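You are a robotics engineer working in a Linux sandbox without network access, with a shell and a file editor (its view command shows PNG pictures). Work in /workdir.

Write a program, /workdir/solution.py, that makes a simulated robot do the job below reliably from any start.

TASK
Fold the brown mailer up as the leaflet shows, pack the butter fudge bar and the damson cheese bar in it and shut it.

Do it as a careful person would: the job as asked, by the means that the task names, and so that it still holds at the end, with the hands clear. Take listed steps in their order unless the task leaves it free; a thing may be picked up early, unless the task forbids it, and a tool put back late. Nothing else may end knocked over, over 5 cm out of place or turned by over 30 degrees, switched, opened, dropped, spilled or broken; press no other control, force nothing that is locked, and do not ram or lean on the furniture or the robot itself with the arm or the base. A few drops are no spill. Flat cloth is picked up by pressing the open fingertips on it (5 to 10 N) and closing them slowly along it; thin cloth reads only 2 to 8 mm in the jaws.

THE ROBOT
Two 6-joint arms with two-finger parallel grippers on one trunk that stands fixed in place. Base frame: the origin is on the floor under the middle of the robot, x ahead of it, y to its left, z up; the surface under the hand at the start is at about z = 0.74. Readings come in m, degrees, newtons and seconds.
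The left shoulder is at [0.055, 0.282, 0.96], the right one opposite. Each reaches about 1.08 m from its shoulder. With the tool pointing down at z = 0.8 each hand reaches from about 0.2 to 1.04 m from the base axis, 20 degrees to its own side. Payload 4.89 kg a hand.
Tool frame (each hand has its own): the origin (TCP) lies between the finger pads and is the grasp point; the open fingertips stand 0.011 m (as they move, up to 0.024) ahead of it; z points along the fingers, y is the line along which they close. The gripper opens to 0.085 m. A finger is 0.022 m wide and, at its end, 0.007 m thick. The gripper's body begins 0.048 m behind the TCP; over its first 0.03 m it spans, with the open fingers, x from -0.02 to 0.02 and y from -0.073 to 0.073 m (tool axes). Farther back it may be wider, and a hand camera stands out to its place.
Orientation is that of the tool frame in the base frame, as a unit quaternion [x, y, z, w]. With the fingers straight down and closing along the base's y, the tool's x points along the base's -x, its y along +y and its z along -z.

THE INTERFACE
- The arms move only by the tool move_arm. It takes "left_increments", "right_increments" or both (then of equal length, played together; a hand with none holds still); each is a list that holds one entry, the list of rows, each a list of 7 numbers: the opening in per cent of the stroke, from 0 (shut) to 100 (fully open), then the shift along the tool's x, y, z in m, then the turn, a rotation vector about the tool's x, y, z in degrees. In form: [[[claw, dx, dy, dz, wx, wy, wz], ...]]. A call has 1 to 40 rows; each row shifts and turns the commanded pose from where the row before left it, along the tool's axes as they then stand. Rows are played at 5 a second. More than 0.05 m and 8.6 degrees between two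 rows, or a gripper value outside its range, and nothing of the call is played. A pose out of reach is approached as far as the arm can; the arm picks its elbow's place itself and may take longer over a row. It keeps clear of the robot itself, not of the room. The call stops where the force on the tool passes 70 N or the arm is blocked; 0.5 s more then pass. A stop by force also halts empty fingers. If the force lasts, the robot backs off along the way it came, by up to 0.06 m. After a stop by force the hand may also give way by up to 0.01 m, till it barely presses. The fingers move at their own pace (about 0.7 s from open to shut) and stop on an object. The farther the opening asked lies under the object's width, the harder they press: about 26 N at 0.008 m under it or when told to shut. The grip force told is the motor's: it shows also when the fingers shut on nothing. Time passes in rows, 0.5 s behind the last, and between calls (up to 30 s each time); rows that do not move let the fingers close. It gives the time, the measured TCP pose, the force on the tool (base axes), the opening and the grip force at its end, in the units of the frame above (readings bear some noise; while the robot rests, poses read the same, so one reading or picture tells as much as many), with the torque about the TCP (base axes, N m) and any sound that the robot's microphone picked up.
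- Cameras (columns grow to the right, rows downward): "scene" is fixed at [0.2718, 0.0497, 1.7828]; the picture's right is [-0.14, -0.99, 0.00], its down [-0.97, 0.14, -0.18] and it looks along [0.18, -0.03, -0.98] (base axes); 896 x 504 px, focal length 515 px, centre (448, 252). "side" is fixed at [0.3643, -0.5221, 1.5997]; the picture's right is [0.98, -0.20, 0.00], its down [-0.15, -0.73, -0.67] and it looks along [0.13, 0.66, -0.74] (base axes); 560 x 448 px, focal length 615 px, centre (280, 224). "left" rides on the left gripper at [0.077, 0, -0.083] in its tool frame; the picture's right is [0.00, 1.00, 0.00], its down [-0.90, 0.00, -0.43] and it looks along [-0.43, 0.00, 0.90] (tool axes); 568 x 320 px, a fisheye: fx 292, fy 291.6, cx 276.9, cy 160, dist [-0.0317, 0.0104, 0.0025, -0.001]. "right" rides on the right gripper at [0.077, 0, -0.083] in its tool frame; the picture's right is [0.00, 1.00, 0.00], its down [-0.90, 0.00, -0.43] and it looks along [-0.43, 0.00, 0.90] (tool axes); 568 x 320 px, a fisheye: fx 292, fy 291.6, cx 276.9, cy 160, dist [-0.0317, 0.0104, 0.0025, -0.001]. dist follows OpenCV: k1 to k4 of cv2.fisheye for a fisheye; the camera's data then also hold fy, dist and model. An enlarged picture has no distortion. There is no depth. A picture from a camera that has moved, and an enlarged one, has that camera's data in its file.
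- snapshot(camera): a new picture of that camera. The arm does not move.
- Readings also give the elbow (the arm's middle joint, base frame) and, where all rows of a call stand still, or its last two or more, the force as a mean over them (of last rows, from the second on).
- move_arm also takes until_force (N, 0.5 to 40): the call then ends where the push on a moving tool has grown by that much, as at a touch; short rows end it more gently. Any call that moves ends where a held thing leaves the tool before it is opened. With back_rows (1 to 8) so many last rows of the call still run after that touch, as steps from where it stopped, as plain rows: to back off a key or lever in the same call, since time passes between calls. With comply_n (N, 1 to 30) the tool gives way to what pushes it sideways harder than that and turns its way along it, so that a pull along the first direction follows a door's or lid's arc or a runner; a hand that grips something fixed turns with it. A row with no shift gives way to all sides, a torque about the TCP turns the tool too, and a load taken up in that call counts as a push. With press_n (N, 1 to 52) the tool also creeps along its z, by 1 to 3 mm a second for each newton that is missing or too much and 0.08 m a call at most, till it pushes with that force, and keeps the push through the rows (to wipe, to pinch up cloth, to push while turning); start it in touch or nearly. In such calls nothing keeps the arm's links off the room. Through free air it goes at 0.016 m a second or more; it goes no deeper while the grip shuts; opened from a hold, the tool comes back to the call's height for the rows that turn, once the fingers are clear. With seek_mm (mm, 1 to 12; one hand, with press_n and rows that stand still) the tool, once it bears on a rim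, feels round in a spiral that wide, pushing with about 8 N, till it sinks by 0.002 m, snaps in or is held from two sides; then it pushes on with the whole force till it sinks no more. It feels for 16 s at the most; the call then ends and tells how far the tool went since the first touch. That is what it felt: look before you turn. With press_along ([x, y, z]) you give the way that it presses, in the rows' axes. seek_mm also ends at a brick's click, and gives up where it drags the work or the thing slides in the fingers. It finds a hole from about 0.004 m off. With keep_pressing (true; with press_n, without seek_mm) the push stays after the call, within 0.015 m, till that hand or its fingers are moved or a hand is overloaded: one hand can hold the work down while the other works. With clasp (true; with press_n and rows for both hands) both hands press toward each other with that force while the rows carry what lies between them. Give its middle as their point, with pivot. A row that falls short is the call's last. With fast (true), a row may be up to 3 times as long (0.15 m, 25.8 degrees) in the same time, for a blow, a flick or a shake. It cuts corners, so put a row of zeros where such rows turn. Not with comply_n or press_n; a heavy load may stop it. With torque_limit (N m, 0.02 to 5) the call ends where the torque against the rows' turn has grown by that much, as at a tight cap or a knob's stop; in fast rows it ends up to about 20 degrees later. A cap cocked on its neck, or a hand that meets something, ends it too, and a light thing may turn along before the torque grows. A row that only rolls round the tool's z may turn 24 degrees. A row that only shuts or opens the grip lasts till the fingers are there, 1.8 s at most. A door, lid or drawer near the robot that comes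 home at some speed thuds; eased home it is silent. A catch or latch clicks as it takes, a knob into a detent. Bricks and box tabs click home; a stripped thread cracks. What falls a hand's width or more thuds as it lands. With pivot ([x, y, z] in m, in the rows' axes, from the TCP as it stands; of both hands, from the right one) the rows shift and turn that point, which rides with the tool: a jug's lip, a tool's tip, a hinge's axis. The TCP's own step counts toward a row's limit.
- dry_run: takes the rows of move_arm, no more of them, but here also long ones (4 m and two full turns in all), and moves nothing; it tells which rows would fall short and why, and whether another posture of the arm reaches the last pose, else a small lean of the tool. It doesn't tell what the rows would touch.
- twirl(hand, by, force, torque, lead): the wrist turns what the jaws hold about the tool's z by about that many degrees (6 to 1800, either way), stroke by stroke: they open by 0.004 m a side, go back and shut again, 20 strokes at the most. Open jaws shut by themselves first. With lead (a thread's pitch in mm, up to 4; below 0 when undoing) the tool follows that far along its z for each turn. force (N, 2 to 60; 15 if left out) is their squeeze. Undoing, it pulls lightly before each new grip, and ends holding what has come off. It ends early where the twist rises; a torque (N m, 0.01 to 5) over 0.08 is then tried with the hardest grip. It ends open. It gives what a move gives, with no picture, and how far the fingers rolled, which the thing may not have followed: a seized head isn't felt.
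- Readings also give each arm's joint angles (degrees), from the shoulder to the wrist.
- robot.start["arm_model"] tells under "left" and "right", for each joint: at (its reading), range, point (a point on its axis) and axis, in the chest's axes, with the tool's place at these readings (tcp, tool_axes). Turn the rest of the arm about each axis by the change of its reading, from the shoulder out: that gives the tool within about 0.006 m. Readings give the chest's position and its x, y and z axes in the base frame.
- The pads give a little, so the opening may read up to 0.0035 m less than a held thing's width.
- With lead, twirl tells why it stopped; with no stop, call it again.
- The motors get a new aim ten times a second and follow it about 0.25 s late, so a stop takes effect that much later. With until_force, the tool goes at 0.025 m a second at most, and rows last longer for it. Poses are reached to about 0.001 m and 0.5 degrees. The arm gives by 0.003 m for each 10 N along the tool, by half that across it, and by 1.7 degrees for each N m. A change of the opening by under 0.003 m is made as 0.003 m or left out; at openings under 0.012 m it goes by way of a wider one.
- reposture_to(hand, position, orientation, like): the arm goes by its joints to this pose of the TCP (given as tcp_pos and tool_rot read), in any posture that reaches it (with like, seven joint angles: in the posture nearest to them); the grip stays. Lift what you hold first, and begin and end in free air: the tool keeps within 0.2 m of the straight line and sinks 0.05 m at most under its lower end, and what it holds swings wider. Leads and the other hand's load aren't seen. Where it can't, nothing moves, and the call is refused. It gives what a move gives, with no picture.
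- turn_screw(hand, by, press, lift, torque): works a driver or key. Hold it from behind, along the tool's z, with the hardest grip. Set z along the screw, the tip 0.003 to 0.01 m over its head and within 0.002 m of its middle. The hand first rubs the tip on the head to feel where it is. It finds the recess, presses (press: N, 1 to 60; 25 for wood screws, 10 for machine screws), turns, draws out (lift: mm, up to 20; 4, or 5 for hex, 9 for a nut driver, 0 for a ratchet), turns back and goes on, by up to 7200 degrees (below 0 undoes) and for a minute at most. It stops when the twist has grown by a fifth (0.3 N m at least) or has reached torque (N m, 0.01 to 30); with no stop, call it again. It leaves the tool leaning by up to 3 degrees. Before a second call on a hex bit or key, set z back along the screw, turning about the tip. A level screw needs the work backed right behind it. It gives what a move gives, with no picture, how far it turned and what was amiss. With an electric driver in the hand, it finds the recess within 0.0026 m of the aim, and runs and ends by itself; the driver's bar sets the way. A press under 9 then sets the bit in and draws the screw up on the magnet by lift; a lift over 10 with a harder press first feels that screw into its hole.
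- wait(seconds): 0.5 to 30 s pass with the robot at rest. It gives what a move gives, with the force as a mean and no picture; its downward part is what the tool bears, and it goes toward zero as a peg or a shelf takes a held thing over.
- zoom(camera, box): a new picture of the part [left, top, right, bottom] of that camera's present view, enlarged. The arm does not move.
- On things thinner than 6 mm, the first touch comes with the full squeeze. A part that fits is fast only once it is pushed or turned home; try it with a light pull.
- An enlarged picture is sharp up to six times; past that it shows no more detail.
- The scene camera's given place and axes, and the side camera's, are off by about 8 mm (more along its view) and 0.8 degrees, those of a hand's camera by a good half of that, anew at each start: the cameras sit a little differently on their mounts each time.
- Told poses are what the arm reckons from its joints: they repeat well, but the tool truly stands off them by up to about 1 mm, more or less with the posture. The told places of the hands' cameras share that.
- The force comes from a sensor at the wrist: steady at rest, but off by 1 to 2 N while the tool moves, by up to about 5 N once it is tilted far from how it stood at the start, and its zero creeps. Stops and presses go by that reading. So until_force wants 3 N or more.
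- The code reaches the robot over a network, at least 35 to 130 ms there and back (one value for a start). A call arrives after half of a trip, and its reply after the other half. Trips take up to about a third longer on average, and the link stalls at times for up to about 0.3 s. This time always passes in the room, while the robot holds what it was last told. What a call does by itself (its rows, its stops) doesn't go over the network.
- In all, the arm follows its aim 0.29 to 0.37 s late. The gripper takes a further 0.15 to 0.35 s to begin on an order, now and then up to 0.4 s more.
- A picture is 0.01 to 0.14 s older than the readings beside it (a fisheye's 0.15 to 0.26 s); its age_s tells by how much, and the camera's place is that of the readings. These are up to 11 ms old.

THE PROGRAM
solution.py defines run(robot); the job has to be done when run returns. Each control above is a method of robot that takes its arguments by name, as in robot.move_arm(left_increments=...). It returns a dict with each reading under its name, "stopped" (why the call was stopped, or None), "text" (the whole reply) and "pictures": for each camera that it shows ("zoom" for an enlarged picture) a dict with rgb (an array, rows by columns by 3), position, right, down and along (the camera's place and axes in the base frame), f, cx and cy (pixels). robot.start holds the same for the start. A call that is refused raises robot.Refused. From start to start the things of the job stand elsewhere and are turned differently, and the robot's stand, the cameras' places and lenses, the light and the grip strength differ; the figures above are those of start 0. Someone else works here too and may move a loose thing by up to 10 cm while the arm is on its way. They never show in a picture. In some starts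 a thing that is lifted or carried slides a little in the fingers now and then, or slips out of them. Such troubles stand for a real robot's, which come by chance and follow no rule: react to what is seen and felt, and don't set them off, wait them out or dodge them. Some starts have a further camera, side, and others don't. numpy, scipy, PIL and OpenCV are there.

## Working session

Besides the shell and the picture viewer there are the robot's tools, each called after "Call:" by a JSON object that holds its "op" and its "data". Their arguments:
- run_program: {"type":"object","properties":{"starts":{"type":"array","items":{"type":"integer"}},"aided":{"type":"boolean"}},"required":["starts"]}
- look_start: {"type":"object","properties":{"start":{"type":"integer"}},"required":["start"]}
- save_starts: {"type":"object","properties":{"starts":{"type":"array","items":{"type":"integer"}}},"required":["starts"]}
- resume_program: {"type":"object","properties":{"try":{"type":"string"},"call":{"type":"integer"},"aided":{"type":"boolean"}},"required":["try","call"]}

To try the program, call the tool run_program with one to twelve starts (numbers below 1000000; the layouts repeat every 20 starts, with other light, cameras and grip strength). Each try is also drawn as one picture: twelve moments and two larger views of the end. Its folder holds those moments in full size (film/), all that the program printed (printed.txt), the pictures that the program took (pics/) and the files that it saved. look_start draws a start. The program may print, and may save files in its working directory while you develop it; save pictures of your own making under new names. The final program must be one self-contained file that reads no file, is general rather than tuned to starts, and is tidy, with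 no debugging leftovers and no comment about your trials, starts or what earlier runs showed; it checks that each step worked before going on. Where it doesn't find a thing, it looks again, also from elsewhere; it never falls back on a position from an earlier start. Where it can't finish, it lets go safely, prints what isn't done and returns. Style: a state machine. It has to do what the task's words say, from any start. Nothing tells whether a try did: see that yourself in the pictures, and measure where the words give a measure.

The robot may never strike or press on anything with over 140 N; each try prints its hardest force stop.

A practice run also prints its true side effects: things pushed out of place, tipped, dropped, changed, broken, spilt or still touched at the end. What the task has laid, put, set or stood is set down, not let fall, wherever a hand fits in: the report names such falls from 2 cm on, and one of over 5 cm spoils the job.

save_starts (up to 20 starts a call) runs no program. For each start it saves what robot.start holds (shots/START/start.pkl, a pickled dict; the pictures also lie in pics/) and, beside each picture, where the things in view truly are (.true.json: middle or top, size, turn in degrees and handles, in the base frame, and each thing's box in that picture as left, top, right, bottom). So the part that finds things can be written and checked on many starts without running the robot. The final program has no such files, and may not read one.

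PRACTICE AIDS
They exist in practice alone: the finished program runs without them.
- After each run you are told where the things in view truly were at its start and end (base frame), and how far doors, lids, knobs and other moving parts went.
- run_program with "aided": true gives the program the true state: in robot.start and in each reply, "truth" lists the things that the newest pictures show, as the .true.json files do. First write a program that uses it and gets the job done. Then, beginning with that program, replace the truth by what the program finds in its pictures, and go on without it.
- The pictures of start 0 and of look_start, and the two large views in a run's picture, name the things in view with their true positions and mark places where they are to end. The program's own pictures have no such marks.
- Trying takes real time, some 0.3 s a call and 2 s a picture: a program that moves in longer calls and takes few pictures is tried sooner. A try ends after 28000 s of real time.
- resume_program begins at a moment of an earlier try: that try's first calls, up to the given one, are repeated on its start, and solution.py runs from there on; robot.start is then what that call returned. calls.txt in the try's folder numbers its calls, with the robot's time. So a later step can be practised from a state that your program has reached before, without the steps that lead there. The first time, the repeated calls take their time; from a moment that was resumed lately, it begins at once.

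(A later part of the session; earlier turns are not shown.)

```bash
cd /workdir; sed -n 1,450p dev/job.py
```

```text
# ---------------------------------------------------------------- where the fingers go

FINGER = np.array([(x * a, y * b, z) for x, y, z in ((11, 6.5, 0), (7.5, 13, -6)) for a in (1, -1) for b in (1, -1)])
RIGHT_SHOULDER = np.array([55.0, -282.0])
REACH = 808.0
PRY_GAP = 40.0
WALL_TOP = 70.0
LID_HINGE = np.array([0.0, 60.0, 68.7])
LID_LENGTH = 114.6

# Where one hand presses the mailer down while the other works; u is mirrored for the left hand.
Hold = collections.namedtuple("Hold", "u v z lean gap force")
ON_BACK = Hold(30, 70, 3, 20, STROKE, 48)
ON_LID = Hold(30, 180, 3, 20, STROKE, 42)
ON_SIDE = Hold(190, 0, 3, 25, STROKE, 42)
ON_BASE = Hold(35, -12, 3, 20, 0, 36)
ON_WALL = Hold(93, -24, WALL_TOP + 1, 22, 50, 36)
BESIDE_LID = Hold(97, -24, WALL_TOP - 1, 22, 50, 36)

# The angles of a side wall's outer panel, top and inner panel, as it stands by itself.
FLAT, LIFTED, RAISED, LOCKED = (0, 0, 0), (0, 0, 20), (40, 1, 18), (89.6, 86, 94)
ROLLED = ((46, 38, 74), (46, 54, 36))


def outward(side, lean=0.0):
    """Jaws along v, the camera on the outer side."""
    return tool(90 - 90 * side, (side * lean, 0))


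def forward(lean_u=0.0, lean_v=0.0):
    """Jaws along u, the camera toward the robot."""
    return tool(-90, (lean_u, lean_v))


def sideways(side, lean=68.0):
    """Jaws along v, the fingers pointing inward nearly level, the camera on top."""
    return tool(90 + 90 * side, (side * lean, 0))


def withdrawn(pose, distance):
    return pose._replace(pos=pose.pos - pose.rot[:, 2] * distance)


def against(box, point, normal, rot):
    """The shut fingertips on a face at `point`."""
    return box.pose(point + normal * np.max(-FINGER @ rot.T @ normal), rot)


def apart(first, second):
    """The most that a spot of the box differs between two frames."""
    return norm(first.origin - second.origin) + 2 * abs(wrap(first.yaw - second.yaw))


class Flap:
    """Poses round a panel with a level hinge; `out` points from the hinge to its free end when it lies flat."""

    def __init__(self, box, out, hinge, along=0.0, hand=RIGHT):
        self.box, self.hinge, self.floor = box, hinge, 0.0
        self.out = np.array([*out, 0.0])
        self.along = np.array([along * abs(out[1]), along * abs(out[0]), 0.0])
        self.camera = 90 - 90 * hand if out[1] else -90

    def direction(self, angle):
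        return self.out * cos(angle) + UP * sin(angle)

    def normal(self, angle):
        return self.direction(angle - 90)

    def point(self, radius, angle):
        return self.along + self.out * self.hinge + UP * (self.floor + 1.5) + radius * self.direction(angle)

    def rot(self, lean):
        return tool(self.camera, self.out[:2] * lean)

    def far_pad(self, point, lean):
        rot = self.rot(lean)
        return self.box.pose(point, rot, PRY_GAP, (0, np.sign(rot[:, 1] @ self.out) * PRY_GAP / 2, 0))

    def pad(self, radius, angle, lean=7.0, above=0.0):
        """The tip of the far pad on the outer face."""
        return self.far_pad(self.point(radius, angle) + 1.5 * self.normal(angle) + UP * above, lean)

    def behind(self, edge, angle, lean, depth):
        """The far pad against the panel's edge, its tip `depth` past it."""
        return self.far_pad(edge + 1.5 * self.normal(angle) - self.out - depth * self.direction(max(angle, 90 - lean)), lean)

    def face(self, radius, angle, lean=0.0):
        normal = self.normal(angle)
        return against(self.box, self.point(radius, angle) + 1.5 * normal, normal, self.rot(lean))

    def pad_at(self, pose):
        """How far out and how high the tip of the far pad is in this pose."""
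        jaws = pose.rot[:, 1] * np.sign(pose.rot[:, 1] @ self.box.axes @ self.out)
        tip = self.box.local(pose.pos + jaws * PRY_GAP / 2 + pose.rot[:, 2] * finger_reach(PRY_GAP))
        return tip @ self.out, tip[2]


# ---------------------------------------------------------------- the job

class Job:
    """What is known of the mailer and the bars, and the steps that work on them."""

    def __init__(self, robot):
        self.rig = Rig(robot)
        self.eyes = Eyes(self.rig)
        self.table = self.box = self.holder = self.carried = None
        self.bars = {}
        self.angles = {}
        self.springy = set()
        self.attempt = 0

    # Moving and holding

    def go(self, hand, path, step=45.0, **options):
        stop = self.rig.move({hand: path}, step, **options)
        if stop and "until_force" not in options:
            raise Failed(f"the {NAME[hand]} hand was stopped: {stop}")
        return bool(stop)

    def go_both(self, paths, step=45.0):
        stop = self.rig.move(paths, step)
        if stop:
            raise Failed(f"the hands were stopped: {stop}")

    def opening(self, hand):
        return self.rig.measured(hand).gap

    def free_hands(self):
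        return [hand for hand in NAME if not self.holder or self.holder[0] != hand]

    def ready(self, hand, v=-10.0):
        """The pose beside the mailer where each step begins and ends, and from which its camera sees it all."""
        if self.angles.get("back", 0) > 20:
            return self.box.pose((hand * 255, v, 215), outward(hand, 22), STROKE)
        return self.box.pose((hand * 225, v + 60, 215), outward(hand, 8), STROKE)

    def stand_by(self, hands, v=-10.0):
        paths = {hand: [self.ready(hand, v)] * 3 for hand in hands}
        if any(norm(path[0].pos - self.rig.aim[hand].pos) > 12 for hand, path in paths.items()):
            self.rig.move(paths, 45.0)

    def take_hold(self, hand, hold, earlier=None):
        """Press the mailer down. Tells whether it still lies as in the other hand's `earlier` picture."""
        def unmoved():
            return not earlier or not self.eyes.snap(NAME[-hand]).moved_since(earlier)

        spot = self.box.pose((hand * hold.u, hold.v, hold.z), outward(hand, hold.lean), hold.gap)
        self.go(hand, [withdrawn(spot, 105)] * 2)
        if not unmoved():
            return False
        self.go(hand, [withdrawn(spot, 50), spot._replace(pos=spot.pos + UP * 14)], 20.0)
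        self.holder = (hand, hold)
        felt = self.rig.touch(hand, -UP * 24, 5)
        if not felt or abs(self.box.local(self.rig.tip(hand))[2] - hold.z) > 9:
            raise Failed("the holding hand missed its place")
        self.rig.hold_down(hand, hold.force)
        return unmoved()

    def let_go(self):
        if self.holder:
            hand, self.holder = self.holder[0], None
            pose = self.rig.measured(hand)._replace(gap=self.rig.aim[hand].gap)
            lifted = pose._replace(pos=pose.pos + UP * 8)
            self.go(hand, [lifted, withdrawn(lifted, 100)], 30.0)

    def prepare(self, worker, hold):
        """Have the other hand hold the mailer down, and know where it lies under that hand."""
        if self.holder == (-worker, hold) and self.rig.force(-worker)[2] > 0.6 * hold.force:
            return
        for _ in range(4):
            self.let_go()
            self.locate()
            if self.take_hold(-worker, hold, self.eyes.snap(NAME[worker])):
                return
        raise Failed("the mailer keeps moving")

    def back_off(self):
        """After a step has failed: free the fingers and bring both hands up beside the mailer."""
        self.rig.hold = None
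        if self.carried:
            self.put_back(self.carried)
        for hand in self.free_hands():
            pose = self.rig.measured(hand)
            pose = pose._replace(gap=STROKE if pose.rot[2, 2] > -0.6 else min(pose.gap + 14, STROKE))
            self.rig.move({hand: [pose] * 6 + [withdrawn(pose, 30), withdrawn(pose, 90)]}, 15.0)
            self.rig.move({hand: [self.rig.shifted(hand, UP * max(TABLE + 250 - self.rig.tip(hand)[2], 0))]})
            if self.box and self.angles:
                self.stand_by([hand])
        self.let_go()

    # Looking

    def look(self, v=-10.0):
        """Pictures of the mailer from the free hands."""
        self.stand_by(self.free_hands(), v)
        return [self.eyes.snap(NAME[hand]) for hand in self.free_hands()]

    def locate(self):
        """Find the mailer again."""
        for v in (-10, -70, 40):
            views = self.look(v)
            frame = fit(views, MAILER, self.box, self.angles, self.springy)
            if not frame or apart(frame, self.box) > 8:
                guess = search([self.eyes.snap("scene")] + views, MAILER, self.angles,
                               self.box.yaw + np.arange(-45, 46, 3), self.box, 150)[0]
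                frame = fit(views, MAILER, guess, self.angles, self.springy, reaches=(18, 12, 7, 3))
            if frame:
                self.box = frame
                return
        raise Failed("the mailer is not to be seen")

    def gauge(self, name, expected, lowest=0, highest=100):
        """The angle of a panel at which the mailer's outline agrees best with the pictures."""
        views = self.look()

        def misfit(angle):
            angles = {**self.angles, name: angle}
            return sum(view.misfit(MAILER, self.box, angles) for view in views) + abs(angle - expected)

        rough = min(np.arange(lowest, highest + 1, 6), key=misfit)
        self.angles[name] = float(min(np.arange(max(rough - 5, lowest), min(rough + 5, highest) + 1), key=misfit))
        self.springy.add(name)
        return self.angles[name]

    def find_bar(self, bar, views, near=None, radius=0.0):
        guess, score = search(views, bar.shape, {}, np.arange(-90, 90, 6), near, radius)
        return guess if score > 0.4 else None

    def survey(self):
        """Find the blank, true the cameras on it, and map the table."""
        pictures = self.rig.robot.start.get("pictures", {}) if self.attempt == 0 else {}
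        views = [self.eyes.view(camera, pictures[camera]) if camera in pictures else self.eyes.snap(camera)
                 for camera in self.eyes.mounts]
        yaws = np.arange(-180, 180, 4)
        guess, score = search(views, MAILER, {}, yaws)
        middle = np.clip(guess.world((0, 50, 0))[:2], (440, -80), (600, 80)) if score > 0.35 else (500, 0)
        station = Frame(*middle, -90)
        views = []
        for u, v, z, heading, lean in ((140, -70, 190, -135, 0), (170, -20, 280, -90, 0), (260, 10, 215, 0, 15)):
            self.rig.move({hand: [station.pose((hand * u, v, z), tool(-90 + hand * (heading + 90), (hand * lean, 0)), STROKE)] * 3
                           for hand in NAME}, 45.0)
            views += [self.eyes.snap(NAME[hand]) for hand in NAME]
        views.insert(0, self.eyes.snap("scene"))
        guess, score = search(views, MAILER, {}, yaws)
        self.box = self.eyes.calibrate(views, guess) if score > 0.4 else None
        if not self.box:
            raise Failed("the flat blank is not to be seen")
        for bar in (FUDGE, DAMSON):
            self.bars[bar] = self.find_bar(bar, views) or self.seek_bar(bar)
        self.table = Table(views, [(MAILER, self.box)] + [(bar.shape, frame) for bar, frame in self.bars.items()])

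    def seek_bar(self, bar):
        """Look for a bar all over the table."""
        for x, y in ((480, 400), (620, 420), (420, 250)):
            paths = {hand: [Frame(x, -hand * y, -90).pose((0, 0, 300), forward(), STROKE)] * 3
                     for hand in self.free_hands()}
            self.rig.move(paths, 45.0)
            frame = self.find_bar(bar, [self.eyes.snap("scene")] + [self.eyes.snap(NAME[hand]) for hand in paths])
            if frame:
                return frame
        raise Failed(f"the {bar.name} is not to be seen")

    # Laying the blank out

    def unease(self, frame):
        """How ill a place suits the folding; below 1 it will do."""
        x, y = frame.origin[:2]
        front, far = frame.world((30, -59, 0)), frame.world((25, 303, 0))
        inland = front[0] - self.table.edge(front[1])
        faults = (min(max(12 - inland, inland - 50, 0), max(94 - inland, 0)),
                  max(8 - self.table.clearance(MAILER.place(frame, {})[0][::3]), 0),
                  max(27 - self.table.clearance(far), 0),
                  max(norm(far[:2] - RIGHT_SHOULDER) - REACH, 0))
        return sum(faults) + max(abs(x - 490) / 115, abs(y + 30) / 35, abs(wrap(frame.yaw + 90)) / 5)

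    def best_place(self):
        """The place that suits best, also if the blank ends a little nearer or farther."""
        xs, ys = np.arange(330, 570, 4), (-50, -30, -10)
        unease = np.array([[self.unease(Frame(x, y, -90)) for x in xs] for y in ys])
        cost = unease + ndimage.uniform_filter1d(unease, 7, axis=1) + np.abs(xs - 480) / 300
        row, column = np.unravel_index(cost.argmin(), cost.shape)
        return Frame(xs[column], ys[row], -90)

    def route(self, goal):
        """Frames from where the blank lies to the goal that keep it clear of the leaflet and of the robot."""
        def frames(swing, power):
            shares = np.linspace(0, 1, int(max(abs(swing) / 6, norm(goal.origin - self.box.origin) / 10, 3)) + 1)
            return [Frame(*(self.box.origin + (goal.origin - self.box.origin) * share ** power)[:2],
                          self.box.yaw + swing * share) for share in shares]

        def clearance(route):
            return sum(min(self.table.clearance(MAILER.place(frame, {})[0][::3]), 12) - 12 for frame in route[1:])

        swing = wrap(goal.yaw - self.box.yaw)
        swings = [swing] + ([swing - 360 * np.sign(swing)] if abs(swing) > 140 else [])
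        return max((frames(swing, power) for swing in swings for power in (1, 0.6, 2, 0.35)), key=clearance)

    def lay_out(self):
        """Slide the blank to lie square before the robot, with room all round it."""
        place = self.best_place()
        for number in range(8):
            stay = self.unease(self.box) < (1 if number < 4 else self.unease(place) + 2 * number)
            way = place.origin - self.box.origin
            # The blank has some play between the fingers, so they go a little farther.
            goal = self.box if stay else Frame(*(place.origin + 3 * way / max(norm(way), 1))[:2], place.yaw)
            route = self.route(goal)
            swept = np.any([Table.cover(MAILER, frame) for frame in route[::2] + [goal]], axis=0)
            local = np.abs(goal.local(np.dstack([MAP_CELLS, np.zeros(MAP_SIZE)])))
            swept |= (local[..., 0] < 250) & (local[..., 1] < 20) | (local[..., 0] < 160) & (local[..., 1] < 145)
            for frame in route[::2] * (not stay):
                local = np.abs(frame.local(np.dstack([MAP_CELLS, np.zeros(MAP_SIZE)])))
                swept |= (local[..., 0] < 175) & (local[..., 1] < 90)
            distance = ndimage.distance_transform_edt(~swept) * CELL
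            for bar, frame in self.bars.items():
                if distance[Table.cover(bar.shape, frame)].min() < 22:
                    self.put_aside(bar, distance)
            if stay:
                return
            self.slide(route)
        raise Failed("the blank does not come to lie square")

    def cage(self, route):
        """Two opposite inner corners of the blank, one for each hand, and how far along the route they serve."""
        def served(corners):
            left, right = (np.array([frame.world(corners[hand]) for frame in route]) for hand in NAME)
            spread = left[:, 1] - right[:, 1]
            fine = (spread > 30) & (np.minimum(left, right)[:, 0] > 270) & (np.abs(yaws - yaws[0]) < 100)
            count = int(np.argmin(np.append(fine, False)))
            return count, (yaws[-1] - yaws[0]) * corners[RIGHT][0] * -corners[RIGHT][1] > 0, spread[:max(count, 1)].min()

        yaws = np.array([frame.yaw for frame in route])
        corners = max(({hand: np.array([hand * u * 145, hand * v * 60.5, 0]) for hand in NAME}
                       for u in (1, -1) for v in (1, -1)), key=served)
        return corners, route[:max(served(corners)[0], 2)]

    def slide(self, route):
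        """Push the blank along, loosely caged between the shut fingertips."""
        corners, route = self.cage(route)
        # The fingers' backs are bevelled and would ride up on the card, so their corners do the pushing.
        rot = tool(45 + 90 * round((135 - (route[0].yaw + route[-1].yaw) / 2) / 90))
        spots = {hand: corner + np.sign(corner) * 14 for hand, corner in corners.items()}

        def fingers(frame, z, slack):
            return {hand: frame.pose(spot + np.sign(spot) * slack + UP * z[hand], rot) for hand, spot in spots.items()}

        def go(stations, step):
            self.go_both({hand: [station[hand] for station in stations] for hand in NAME}, step)

        go([fingers(route[0], dict.fromkeys(NAME, 150), 0)] * 3, 45.0)
        seen = fit([self.eyes.snap(NAME[hand]) for hand in NAME], MAILER, self.box, {})
        if seen and apart(seen, self.box) < 6:
            go([fingers(route[0], dict.fromkeys(NAME, z), 5) for z in (16, 7)], 45.0)
            low = {hand: self.feel_table(hand) + 0.9 for hand in NAME}
            go([fingers(route[0], low, 5)] + [fingers(frame, low, 0) for frame in route + route[-1:]], 9.0)
            go([fingers(route[-1], dict.fromkeys(NAME, z), 3) for z in (3, 12, 100)], 45.0)
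            self.box = route[-1]
        self.find_blank()

    def feel_table(self, hand):
        """The height that the fingertips read on the table top, where it is under them."""
        felt = self.rig.touch(hand, -UP * 11, 3)
        return min(self.rig.tip(hand)[2] - TABLE, 1.2) if felt else 0.5

    def find_blank(self):
        """Find the flat blank again, however it lies."""
        station = Frame(*np.clip(self.box.world((0, 50, 0))[:2], (440, -80), (600, 80)), -90)
        self.rig.move({hand: [station.pose((hand * 225, 0, 215), outward(hand, 8), STROKE)] * 3 for hand in NAME}, 45.0)
        views = [self.eyes.snap(NAME[hand]) for hand in NAME]
        guess, score = search(views, MAILER, {}, np.arange(-180, 180, 4))
        frame = fit(views, MAILER, guess, {}, reaches=(18, 12, 7, 3)) if score > 0.35 else None
        if not frame:
            raise Failed("the flat blank is not to be seen")
        self.box = frame

    # Handling the bars

    def hand_for(self, bar):
        return LEFT if bar is FUDGE else RIGHT

    def over_bar(self, frame, height, gap):
        return frame.pose((0, 0, height), tool(180, (-15, 0)), gap)

    def aim_at_bar(self, hand, bar, height):
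        """Hover over the bar until a picture from there shows it where the hand expects it."""
        for _ in range(5):
            frame = self.bars[bar]
            if abs(wrap(frame.yaw)) > 100:
                frame = Frame(*frame.origin[:2], wrap(frame.yaw + 180))
            self.go(hand, [self.over_bar(frame, height, 80)] * 3)
            view = self.eyes.snap(NAME[hand])
            seen = fit([view], bar.shape, frame, {}, reaches=(24, 12, 6, 3))
            if seen and apart(seen, frame) < 14:
                self.bars[bar] = seen
                return seen
            height = 140
            self.go(hand, [self.over_bar(frame, height, 80)] * 3)
            self.bars[bar] = self.find_bar(bar, [self.eyes.snap(NAME[hand])], frame, 170) or self.seek_bar(bar)
        raise Failed(f"the {bar.name} is not where it was seen")

    def holds(self, hand, bar):
        return -2.8 < self.opening(hand) - bar.width < 4

    def pick(self, hand, bar):
        self.aim_at_bar(hand, bar, 140)
        frame = self.aim_at_bar(hand, bar, 45)
        self.go(hand, [self.over_bar(frame, 32, 80)])
        if self.go(hand, [self.over_bar(frame, 7, 80)], 5.0, until_force=6):
            raise Failed(f"a finger came down on the {bar.name}")
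        self.go(hand, [self.over_bar(frame, 6.5, bar.width - 4.5)] * 8)
        if not self.holds(hand, bar):
            raise Failed(f"the fingers missed the {bar.name}")
        self.carried = bar
        self.go(hand, [self.over_bar(frame, 22, bar.width - 4.5)], 15.0)

    def release(self, hand, bar, depth):
        """Lower the bar till it rests, and open the fingers a little."""
        if depth:
            self.rig.touch(hand, -UP * depth, 3)
        self.carried = None
        self.go(hand, [self.rig.shifted(hand, UP, bar.width + 7)] * 6)

    def put_back(self, bar):
        """Set a bar that is still in the fingers down where it was last seen."""
        hand, frame, gap = self.hand_for(bar), self.bars[bar], bar.width - 4.5
        self.carried = None
        if self.holds(hand, bar):
            rise = TABLE + 100 - self.rig.tip(hand)[2]
            if norm(self.rig.tip(hand)[:2] - frame.origin[:2]) > 20 and self.angles:
                self.rig.move({hand: [self.rig.shifted(hand, UP * rise), self.over_bar(frame, 100, gap)]}, 25.0)
            self.rig.move({hand: [self.over_bar(frame, 22, gap)]}, 25.0)
            self.release(hand, bar, 22)

    def put_aside(self, bar, distance):
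        """Move a bar to the nearest spot that is out of the blank's way."""
        hand, (x, y) = self.hand_for(bar), np.moveaxis(MAP_CELLS, 2, 0)
        spots = MAP_CELLS[(distance > 85) & (self.table.room > 130) & (self.table.inland > 90)
                          & (x > 330) & (x < 700) & (-hand * y > 150) & (-hand * y < 560)]
        if not len(spots):
            raise Failed(f"there is no room for the {bar.name}")
        self.pick(hand, bar)
        frame = self.bars[bar]
        goal = Frame(*spots[np.linalg.norm(spots - frame.origin[:2], axis=1).argmin()], frame.yaw)
        self.go(hand, [self.over_bar(goal, 18, bar.width - 4.5)], 20.0)
        self.release(hand, bar, 18)
        self.bars[bar] = goal
        self.go(hand, [self.over_bar(goal, 60, bar.width + 7)])
        self.aim_at_bar(hand, bar, 140)
```

```bash
cd /workdir; sed -n 451,877p dev/job.py
```

```text
    # Folding

    def pry(self, hand, flap, length, angle, push=14.0, top=42.0):
        """Get a pad behind the edge of a panel. One that lies flat is first lifted by the pad's grip on its edge."""
        rig, inward = self.rig, -self.box.axes @ flap.out
        if angle > 9:
            self.go(hand, [flap.pad(length + 14, 0, 15, 90), flap.pad(length + 14, 0, 15, 5), flap.pad(length + 2, 3, 15)], 25.0)
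            return
        self.go(hand, [flap.pad(length + 8, 0, above=height) for height in (90, 30, 7)])
        idle = -rig.force(hand) @ inward
        on_table = rig.touch(hand, -UP * 11, 3)
        self.go(hand, [rig.shifted(hand, inward * 9 - UP * 0.8 * bool(on_table))], 2.0)
        rig.press(hand, [rig.aim[hand]] * 7, inward, push + idle)
        edge, floor = flap.pad_at(rig.measured(hand))
        if abs(edge + 2 - flap.hinge - length) > 6 or floor > 4:
            raise Failed("the pad missed the card's edge")
        flap.hinge, flap.floor = edge - length, floor - 0.3
        radius = flap.pad_at(rig.aim[hand])[0] - flap.hinge
        rig.press(hand, [flap.pad(radius, a) for a in sweep(0, 24, 4)[1:]], inward, push + idle)
        self.go(hand, [flap.pad(radius, a) for a in sweep(28, top, 5)])
        flap.floor = max(flap.floor, 0.5)
        self.go(hand, [flap.pad(length + 3, top * 0.9), flap.pad(length + 10, top * 0.6, 11),
                       flap.pad(length + 10, 12, 15), flap.pad(length + 2, 3, 15)])

    def raise_front(self):
        self.prepare(RIGHT, ON_BACK)
        angle = self.gauge("front", 0) if self.attempt else 0
        if angle < 35:
            wall = Flap(self.box, (0, -1), 59, 30)
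            self.go(RIGHT, [self.box.pose((170, -130, 130), wall.rot(7), PRY_GAP)])
            self.springy.add("front")
            self.pry(RIGHT, wall, 67, angle)
            self.go(RIGHT, [wall.behind(wall.point(67, a), a, 15, np.interp(a, [65, 95], [8, 15])) for a in sweep(10, 100, 6)])
            self.go(RIGHT, [wall.pad(r, a, 15) for r, a in ((54, 80), (60, 60), (74, 42), (90, 36), (110, 50))]
                    + [self.box.pose((170, -120, 150), wall.rot(7), PRY_GAP)], 35.0)
            self.angles["front"] = 48
            if self.gauge("front", 48) < 30:
                raise Failed("the front wall did not come up")

    def raise_back(self):
        """Take the tuck flap as a handle and swing the lid and the back wall up by it."""
        if self.attempt and self.gauge("back", 0) > 40:
            return
        self.prepare(RIGHT, ON_LID)
        angle = self.gauge("tuck", 0) if self.attempt else 0
        wall, tuck = Flap(self.box, (0, 1), 59, 25), Flap(self.box, (0, 1), 241, 25)
        self.go(RIGHT, [self.box.pose((170, 250, 140), tuck.rot(7), PRY_GAP)])
        self.springy.add("tuck")
        self.pry(RIGHT, tuck, 62, angle)
        wall.floor, wall.hinge = tuck.floor, tuck.hinge - 182

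        def pinched(swing, gap=0.0, depth=38.0):
            stand = np.interp(swing, [30, 90], [68, 90])
            return self.box.pose(wall.point(182, swing) + depth * wall.direction(stand), wall.rot(90 - stand), gap)

        self.go(RIGHT, [tuck.behind(tuck.point(62, a), a, np.interp(a, [45, 68], [15, 22]), 8) for a in sweep(10, 68, 6)]
                + [tuck.pad(48, 68, 22), tuck.pad(40, 68, 22)])
        half_shut = pinched(0, 20)
        half_shut = half_shut._replace(pos=half_shut.pos - self.box.axes @ tuck.normal(68) * 8.5)
        self.go(RIGHT, [half_shut] * 4 + [pinched(0)] * 6)
        if not 1.2 < self.opening(RIGHT) < 7:
            raise Failed("the fingers missed the tuck flap")
        self.let_go()
        self.take_hold(LEFT, ON_SIDE)
        self.springy.add("back")
        self.go(RIGHT, [pinched(a) for a in sweep(0, 132, 4)[1:]])
        upright = lambda swing, gap=0.0, depth=38.0: self.box.pose(wall.point(182, swing) + UP * depth, wall.rot(0), gap)
        self.go(RIGHT, [upright(a) for a in sweep(132, 70, 6)] + [upright(70, 40)] * 5 + [upright(70, 40, 83)]
                + [self.box.pose((230, 100, 265), wall.rot(0), 40)], 35.0)
        self.angles.update(back=58, tuck=2)
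        self.let_go()
        if self.gauge("back", 58) < 40:
            raise Failed("the back wall did not come up")

    def overbend(self, wall):
        """Press a wall down into the box so far that it springs back to about upright."""
        peak = 159 + 3 * min(self.attempt, 1)
        at = lambda angle: wall.face(47 / -cos(angle), angle)
        self.go(RIGHT, [at(a) for a in sweep(137, peak, 3)] + [at(peak)] * 2)
        for _ in range(3):
            short = self.rig.measured(RIGHT).pos - at(peak).pos
            if short[2] < 1.5 or self.rig.force(RIGHT)[2] > 42:
                break
            self.go(RIGHT, [self.rig.shifted(RIGHT, -np.clip(short, -5, 5))] * 3)

    def set_back(self):
        self.prepare(RIGHT, ON_SIDE)
        wall, lean = Flap(self.box, (0, 1), 59, 25), min(self.angles["back"], 80) - 14
        start = wall.face(226, lean, 15)
        self.go(RIGHT, [self.box.pose((230, 200, 260), wall.rot(0)), start._replace(pos=start.pos + self.box.axes @ (150, 15, 50)),
                        start._replace(pos=start.pos + self.box.axes @ (0, 15, 30)), start])
        self.go(RIGHT, [wall.face(222, a, 15) for a in sweep(lean + 4, 100, 4)])
        self.go(RIGHT, [wall.face(r, a, 12) for r, a in zip(np.linspace(215, 140, 8), np.linspace(105, 131, 8))]
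                + [wall.face(r, 132, tilt) for r, tilt in ((110, 10), (85, 5), (60, 0))], 15.0)
        self.overbend(wall)
        self.go(RIGHT, [wall.face(*spot) for spot in ((60, 135, 0), (90, 130, 10), (140, 122, 15), (190, 108, 15),
                                                      (220, 95, 15), (225, 80, 15), (245, 68, 15))]
                + [self.box.pose((60, 150, 290), wall.rot(0)), self.box.pose((230, 100, 280), wall.rot(0))], 35.0)
        self.angles.update({"back": 87, ("ear", LEFT, BACK): -26, ("ear", RIGHT, BACK): -26})
        if self.gauge("back", 87) < 76:
            raise Failed("the back wall does not stay up")

    def set_front(self):
        self.prepare(RIGHT, ON_SIDE)
        wall, box = Flap(self.box, (0, -1), 59, 25), self.box
        self.go(RIGHT, [box.pose((230, -140, 190), wall.rot(0)), box.pose((25, -150, 110), wall.rot(0)),
                        box.pose((25, -146, 16), wall.rot(4))])
        self.go(RIGHT, [box.pose(wall.point(66, a) + wall.out * 13 - UP * 18, wall.rot(np.interp(a, [30, 50, 90], [6, 8, 0])))
                        for a in sweep(30, 90, 10)]
                + [wall.face(np.interp(a, [110, 135], [44, 52]), a) for a in sweep(98, 130, 8)], 35.0)
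        self.overbend(wall)
        self.go(RIGHT, [wall.face(np.interp(a, [110, 150], [42, 50]), a) for a in sweep(150, 70, 8)]
                + [box.pose((40, -115, 100), wall.rot(0)), box.pose((170, -110, 150), wall.rot(0))], 35.0)
        self.angles.update({"front": 88, ("ear", LEFT, FRONT): -34, ("ear", RIGHT, FRONT): -34})
        if self.gauge("front", 88) < 76:
            raise Failed("the front wall does not stay up")

    def fold_ear(self, side, end):
        """Sweep an ear in, low down so that its wall stays up, and far enough that it springs back to square."""
        def at(angle):
            if end == BACK:
                radius, rot = 44, forward(side * np.interp(angle, [50, 150], [50, 0]), np.interp(angle, [30, 120], [0, -24]))
            else:
                lean = np.interp(angle, [-30, 10, 50, 125, 160], [5, 16, 32, 32, 18])
                radius, rot = 40, forward(side * lean, np.interp(angle, [110, 150], [0, 8]))
            along = np.array([side * cos(angle), -end * sin(angle), 0])
            normal = np.array([side * sin(angle), end * cos(angle), 0])
            hinge = np.array([side * 90, end * 59, np.interp(angle, [50, 130], [13, 11])])
            return against(self.box, hinge + along * radius + normal * 1.5, normal, rot)

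        start = self.box.pose((side * 128, end * 132, 13), self.box.axes.T @ at(-30).rot)
        wide = self.box.pose((side * 240, 110, 160), forward(side * 30)) if end == BACK else \
            self.box.pose((side * 200, -70, 150), forward())
        self.go(side, [wide, withdrawn(start, 120), withdrawn(start, 30)])
        self.go(side, [start] + [at(a) for a in sweep(0, 160, 10)] + [at(160)] * 2, 12.0)
        self.go(side, [at(a) for a in sweep(160, 60, 12)] + [withdrawn(at(60), 110)], 20.0)
        self.angles["ear", side, end] = 83

    def fold_ears(self, side):
        self.prepare(side, ON_SIDE)
        for end in (BACK, FRONT):
            if self.angles["ear", side, end] < 50:
                self.fold_ear(side, end)
        self.go(side, [self.box.pose((side * 230, -20, 170), forward(side * 20))])
        self.gauge("back", 85, 50)
        self.gauge("front", 85, 50)
        if min([self.gauge(("ear", side, end), 83, -40) for end in (BACK, FRONT)]) < 50:
            raise Failed("an ear still stands out")

    def square_walls(self):
        """Nudge the front and back walls upright where they lean out too far for the side walls to close."""
        self.prepare(LEFT, ON_SIDE)
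        box = self.box
        front, back = Flap(box, (0, -1), 59, -25, LEFT), Flap(box, (0, 1), 59, -25, LEFT)
        rot, past = front.rot(0), 14 * self.attempt
        if self.gauge("front", 85, 30) < 83:
            self.go(LEFT, [box.pose((-200, -130, 130), rot), box.pose((-25, -125, 100), rot), front.face(50, 45)])
            self.go(LEFT, [front.face(45, a) for a in (*sweep(55, 92 + past, 6), 92 + past, *sweep(90 + past, 70, 5))], 10.0)
            self.go(LEFT, [box.pose((-25, -115, 100), rot), box.pose((-220, -100, 200), rot)])
        if self.gauge("back", 85, 30) < 83:
            self.go(LEFT, [box.pose((-230, 190, 215), rot), back.face(222, 56, 10)])
            self.go(LEFT, [back.face(222, a, 10) for a in (*sweep(60, 98 + past, 4), *sweep(96 + past, 74, 4))]
                    + [back.face(265, 72, 10), box.pose((-230, 100, 280), rot)], 35.0)
        if min(self.gauge("front", 88, 30), self.gauge("back", 88, 30)) < 78:
            raise Failed("the front or back wall leans out")

    def side_state(self, side, states):
        """Which of these states a side wall is in, judged from over it, where its lean shows against the table."""
        self.go(side, [self.box.pose((side * 150, -5, 190), forward(side * 12), STROKE)] * 3)
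        view = self.eyes.snap(NAME[side])
        names = [(part, side) for part in ("outer", "top", "inner")]
        guesses = [(state, dict(zip(names, (state[0] + lean, *state[1:])))) for state in states
                   for lean in (-12, -6, 0, 6, 12) if 0 <= state[0] + lean < 92 and (state[0] or not lean)]
        state, angles = min(guesses, key=lambda guess: view.misfit(MAILER, self.box, {**self.angles, **guess[1]}))
        self.angles.update(angles)
        return state

    def raise_side(self, side):
        """Lift a side panel by its free end and swing it up to the ears."""
        self.prepare(side, ON_BASE)
        if self.attempt:
            if self.side_state(side, (FLAT, LIFTED, RAISED)) == RAISED:
                return
            for end in (BACK, FRONT):
                self.fold_ear(side, end)
        angle = self.gauge(("inner", side), 0) if self.attempt else 0
        outer, inner = Flap(self.box, (side, 0), 93.2), Flap(self.box, (side, 0), 165)
        self.springy.add(("inner", side))
        self.pry(side, inner, 67.5, angle, 12.0, 52.0)
        outer.floor, outer.hinge = inner.floor, inner.hinge - 71.8

        def at(swing):
            stand = swing + np.interp(swing, [0, 88], [42, 55])
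            return inner.behind(outer.point(71.8, swing) + 67.5 * outer.direction(stand), stand,
                                np.interp(swing, [30, 80], [15, 22]), np.interp(swing, [10, 50], [8, 16]))

        self.springy.add(("outer", side))
        self.go(side, [inner.behind(inner.point(67.5, a), a, 15, 8) for a in sweep(10, 42, 6)]
                + [at(a) for a in sweep(0, 86, 4)[1:]])
        self.go(side, [outer.pad(118, a, 20) for a in sweep(96, 56, 8)]
                + [outer.pad(r, a, 15) for r, a in ((130, 42), (155, 32), (175, 40), (230, 48))], 35.0)
        if self.side_state(side, (FLAT, LIFTED, RAISED)) != RAISED:
            raise Failed("the side wall did not come up")

    def lock_side(self, side):
        """Roll the inner wall over the ears; a pad pushes it outward while the palm presses its tabs home."""
        self.prepare(side, ON_BASE)
        rig, out = self.rig, self.box.axes @ (side, 0, 0)
        state = self.side_state(side, (RAISED, *ROLLED, LOCKED)) if self.attempt else RAISED

        def pad(u, z, gap=62.0, v=-6.0, lean=0.0):
            return self.box.pose((side * u, v, z), forward(0, -lean), gap, (0, side * gap / 2, 0))

        def outer_pad(u, z, lean=45.0):
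            return self.box.pose((side * u, -6, z), forward(side * lean), 62.0, (0, -side * 31, 0))

        if state == RAISED:
            self.go(side, [pad(255, 170), pad(255, 125), pad(250, 50)]
                    + [pad(106 + 114 * cos(a), 114 * sin(a)) for a in sweep(26, 106, 8)], 35.0)
            # A finger that slides toward the crease bends that crease, and leaves the wall's narrow top standing.
            self.go(side, [pad(92 + r * cos(a), 75 + r * sin(a)) for r, a in zip(np.linspace(61, 40, 11), sweep(116, 196, 8))])
        elif state in ROLLED:
            self.go(side, [outer_pad(210, 140), outer_pad(195, 75), outer_pad(165, 48)], 30.0)
            self.go(side, [outer_pad(96 + 57 * cos(a), 57 * sin(a)) for a in sweep(36, 90, 8)]
                    + [outer_pad(96, 56, lean) for lean in sweep(45, 0, 5)], 10.0)
        if state == LOCKED:
            self.go(side, [pad(76, 130, 30), pad(76, 100, 30), pad(76, 50, 30), pad(79, 35, 22)], 20.0)
        else:
            self.angles.update(zip((("outer", side), ("top", side), ("inner", side)), ROLLED[0]))
            # The outer pad keeps the wall from falling back, without ever striking it against the ears.
            self.go(side, [pad(u, np.interp(u, [46, 52, 55, 60, 65, 73, 82], [52, 43, 35, 28, 24, 24, 27]), max(98.5 - u, 20))
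                           for u in sweep(46, 82, 3)], 4.5)
        clicks = rig.clicks
        for push, lift in ((15, 0), (18, 0), (14, 6), (20, 3)):
            self.go(side, [pad(82, 30, 20, 18, 32), pad(83, 22, 20, 18, 32)])
            rig.press(side, [rig.shifted(side, out * 4 + UP * lift * share) for share in (0, 0, 0, 0, 0.4, 0.7, 1)], out, push)
            rig.press(side, [rig.shifted(side, -UP * depth) for depth in sweep(3, 31, 2)], out, push)
            if rig.clicks >= clicks + 2 or state == LOCKED:
                break
        self.go(side, [pad(83, 26, 20, 18, 32), pad(81, 40, 26, 14, 32), pad(81, 100, 26, 0, 32), pad(110, 140, 26, -10, 10)], 35.0)
        if self.side_state(side, (*ROLLED, LOCKED)) != LOCKED:
            raise Failed("the tabs did not click into their slots")
        self.springy -= {("outer", side), ("inner", side)}
        self.angles.update({("ear", side, end): 90 for end in (FRONT, BACK)}, front=88, back=89)
        if self.angles.get(("outer", -side), 0) > 80:
            self.springy = {"lid"}

    # Packing

    def over_box(self, u, v, z, gap):
        return self.box.pose((u, v, z), forward(0, -15), gap)

    def shows_in_box(self, hand, bar):
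        self.go(hand, [self.over_box(hand * 12, -10, 130, 50)] * 3)
        view = self.eyes.snap(NAME[hand])
        level = np.dstack([*np.meshgrid(np.arange(-80, 81, 2), np.arange(-40, 55, 2)), np.full((48, 81), 23)])
        return 4 * sample(view.colours[bar.shape.colour], view.project(self.box.world(level))).sum() > 600

    def lay_in(self, hand, bar):
        """See how the bar sits in the fingers, then lower it into the box, its length from front to back."""
        gap, u = bar.width - 4.5, -15 if bar is FUDGE else 17
        self.go(hand, [self.over_box(hand * 215, 0, 22, gap)] * 3, 25.0)
        self.bars[bar] = Frame(*self.box.world((hand * 215, 0, 0))[:2], self.box.yaw + 90)
        held = Frame(*self.bars[bar].origin[:2], self.box.yaw + 90, TABLE + 15)
        seen = self.holds(hand, bar) and fit([self.eyes.snap(NAME[hand])], bar.shape, held, {}, reaches=(40, 20, 10, 4))
        if not seen:
            raise Failed(f"the {bar.name} slipped")
        v = 1.5 - self.box.local(seen.origin)[1]
        self.go(hand, [self.over_box(*spot, gap) for spot in ((hand * 190, v - 10, 100), (hand * 60, v - 5, 100), (u, v, 92))], 30.0)
        if not self.holds(hand, bar):
            raise Failed(f"the {bar.name} slipped")
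        self.go(hand, [self.over_box(u, v, 4, gap)], 4.0, until_force=3.5)
        if self.box.local(self.rig.tip(hand))[2] > 40:
            raise Failed(f"the {bar.name} met something on its way down")
        self.release(hand, bar, 0)
        self.go(hand, [self.over_box(u, v, z, bar.width + 7) for z in (40, 100)])

    def pack(self, bar):
        """Lay a bar in the box; the first is then slid aside for the second."""
        hand = self.hand_for(bar)
        self.prepare(hand, ON_WALL)
        if not (self.attempt and self.shows_in_box(hand, bar)):
            if self.attempt:
                self.stand_by([hand])
            self.pick(hand, bar)
            self.lay_in(hand, bar)
        if bar is FUDGE:
            self.go(hand, [self.over_box(-5, 2, 100, 0)] * 4 + [self.over_box(0, 2, 45, 0), self.over_box(26, 2, 33, 0)], 35.0)
            if not self.go(hand, [self.over_box(26, 2, 11, 0)], 5.0, until_force=5):
                self.go(hand, [self.over_box(-12, 2, 11, 0)], 5.0, until_force=10)
            self.go(hand, [self.rig.shifted(hand, self.box.axes @ (7, 0, z)) for z in (0, 30)] + [self.over_box(-8, 0, 100, 0)], 20.0)
        packed = self.shows_in_box(hand, bar)
        self.go(hand, [self.over_box(hand * 170, -40, 160, 50)])
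        if not packed:
            raise Failed(f"the {bar.name} does not show in the box")

    # Shutting

    def fold_tuck(self):
        """Pinch the tuck flap from the side and turn it forward."""
        self.prepare(RIGHT, ON_WALL)

        def at(angle, gap, u=45.0):
            swing = turn([angle, 0, 0])
            return self.box.pose(LID_HINGE + (0, 1, LID_LENGTH) + swing @ (u, 0, 28), swing @ sideways(RIGHT, 70), gap)

        self.go(RIGHT, [self.box.pose((260, 0, 240), forward(30), 50), withdrawn(at(0, 50), 130), withdrawn(at(0, 50), 50)])
        self.go(RIGHT, [at(0, 50)] + [at(0, 0)] * 7, 15.0)
        if not 1.2 < self.opening(RIGHT) < 7:
            raise Failed("the fingers missed the tuck flap")
        self.go(RIGHT, [at(a, 0) for a in (*sweep(0, 80, 6), *sweep(80, 44, 8))])
        self.go(RIGHT, [at(44, 30)] * 5 + [at(44, 30, 100), at(30, 50, 170), self.box.pose((260, 0, 230), forward(25), 50)], 35.0)
        self.angles["tuck"] = 39
        if self.gauge("tuck", 39) < 25:
            raise Failed("the tuck flap does not stay folded")

    def fold_wing(self, side):
        """Sweep a wing round with one finger, then pinch it to the lid, so that it springs back to square."""
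        self.prepare(side, ON_WALL)
        rot = sideways(side)
        front = np.sign(-rot[1, 1])

        def swept(angle):
            along, normal = np.array([side * cos(angle), -sin(angle), 0]), np.array([side * sin(angle), cos(angle), 0])
            corners = np.array([(x * sign, front * y, z) for x, y, z in ((11, -3, 0), (11, 3.5, 0), (7.5, 10, -6))
                                for sign in (1, -1)])
            spot = np.array([side * 82, 60, 117]) + along * 46 + normal * (1.5 + np.max(-corners @ rot.T @ normal))
            return self.box.pose(spot, rot, 50, (0, front * 28, 0))

        def pinch(gap, u=40.0):
            return self.box.pose((side * u, 62.5 - gap / 2, 117), rot, gap)

        self.go(side, [self.box.pose((side * 260, 0, 210), forward(side * 30), 50),
                       self.box.pose((side * 220, 60, 170), rot, 50), withdrawn(swept(-20), 60), swept(-20)])
        self.go(side, [swept(a) for a in sweep(-20, 125, 8)], 12.0)
        self.go(side, [pinch(gap) for gap in sweep(46, 13.5, 4)] + [pinch(13.5)] * 5)
        self.go(side, [pinch(gap) for gap in sweep(18, 82, 6)] + [pinch(82)] * 3
                + [pinch(82, 60), pinch(82, 105), withdrawn(pinch(82, 105), 90)], 15.0)
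        self.go(side, [self.box.pose((side * 250, -10, 200), forward(side * 30), 82)])
        self.angles["wing", side] = 91
        if self.gauge(("wing", side), 91, 0, 110) < 70:
            raise Failed("a wing of the lid still stands out")

    def shut_lid(self):
        """One finger brings the lid down while the other keeps the tuck flap bent in till it is past the front wall."""
        self.prepare(LEFT, BESIDE_LID)
        gap = 56.0

        def at(v, z):
            return self.box.pose((0, v, z), outward(LEFT, 10), gap)

        def astride(lid, tuck=112.0):
            slope, tangent = lid + tuck - 90, sin(lid) / cos(lid)
            depth = (gap - 1.5 / cos(lid) - 1.5 / max(sin(slope), 0.4)) / (tangent + cos(slope) / sin(slope))
            corner = LID_HINGE + LID_LENGTH * np.array([0, -sin(lid), cos(lid)])
            return at(corner[1] + depth * tangent + 1.5 / cos(lid) - gap / 2, corner[2] - depth)

        def on_lid(lid):
            return at(-20 - gap / 2, LID_HINGE[2] + (1.5 + 80 * cos(lid)) / sin(lid))

        if self.angles.get("lid", 0) < 70:
            self.go(LEFT, [self.box.pose((-200, 40, 265), outward(LEFT, 10), gap), at(66, 265), at(66, 245)])
            self.go(LEFT, [at(60 + gap / 2 - 44 * sin(a), 185 + 44 * cos(a)) for a in sweep(30, 80, 10)]
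                    + [at(39, 185), astride(0, 110)], 8.0)
            if self.go(LEFT, [astride(a) for a in sweep(0, 66, 3)], until_force=18):
                raise Failed("the lid met something on its way down")
        else:
            self.go(LEFT, [at(-20 - gap / 2, 170)])
        self.angles.update(lid=80, tuck=90)
        if self.go(LEFT, [on_lid(a) for a in (70, *sweep(73, 88, 3))], 8.0, until_force=22):
            raise Failed("the lid met something on its way down")
        self.rig.touch(LEFT, -UP * (self.box.local(self.rig.tip(LEFT))[2] - WALL_TOP + 0.5), 12)
        self.go(LEFT, [at(-20 - gap / 2, 80), at(-20 - gap / 2, 150)], 20.0)
        self.angles["lid"] = 90
        self.let_go()
        self.locate()
        if self.gauge("lid", 90, 0, 92) < 84:
            raise Failed("the lid does not stay shut")


# ---------------------------------------------------------------- the state machine

State = collections.namedtuple("State", "aim action arguments then")
STATES = {
    "survey": State("find the mailer and the bars", Job.survey, (), "lay out"),
    "lay out": State("lay the blank out", Job.lay_out, (), "raise front"),
    "raise front": State("raise the front wall", Job.raise_front, (), "raise back"),
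    "raise back": State("raise the back wall", Job.raise_back, (), "set back"),
    "set back": State("crease the back wall", Job.set_back, (), "set front"),
    "set front": State("crease the front wall", Job.set_front, (), "right ears"),
    "right ears": State("fold the right ears in", Job.fold_ears, (RIGHT,), "left ears"),
    "left ears": State("fold the left ears in", Job.fold_ears, (LEFT,), "square"),
    "square": State("square the walls", Job.square_walls, (), "raise left"),
    "raise left": State("raise the left wall", Job.raise_side, (LEFT,), "lock left"),
    "lock left": State("lock the left wall", Job.lock_side, (LEFT,), "raise right"),
    "raise right": State("raise the right wall", Job.raise_side, (RIGHT,), "lock right"),
    "lock right": State("lock the right wall", Job.lock_side, (RIGHT,), "pack fudge"),
    "pack fudge": State("pack the butter fudge bar", Job.pack, (FUDGE,), "pack damson"),
    "pack damson": State("pack the damson cheese bar", Job.pack, (DAMSON,), "fold tuck"),
    "fold tuck": State("fold the tuck flap", Job.fold_tuck, (), "right wing"),
    "right wing": State("fold the lid's right wing", Job.fold_wing, (RIGHT,), "left wing"),
    "left wing": State("fold the lid's left wing", Job.fold_wing, (LEFT,), "shut"),
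    "shut": State("shut the lid", Job.shut_lid, (), None),
}
ATTEMPTS = 4


def left_to_do(name):
    return [STATES[name].aim] + left_to_do(STATES[name].then) if name else []


def run(robot):
    job, name = Job(robot), "survey"
    while name:
        state = STATES[name]
        try:
            state.action(job, *state.arguments)
            name, job.attempt = state.then, 0
        except (Failed, robot.Refused) as trouble:
            print(f"Could not {state.aim}: {trouble}.")
            job.attempt += 1
            with contextlib.suppress(Failed, robot.Refused):
                job.back_off()
            if job.attempt == ATTEMPTS:
                print("Not done: " + "; ".join(left_to_do(name)) + ".")
                return
    print("The mailer is folded, packed and shut.")
```

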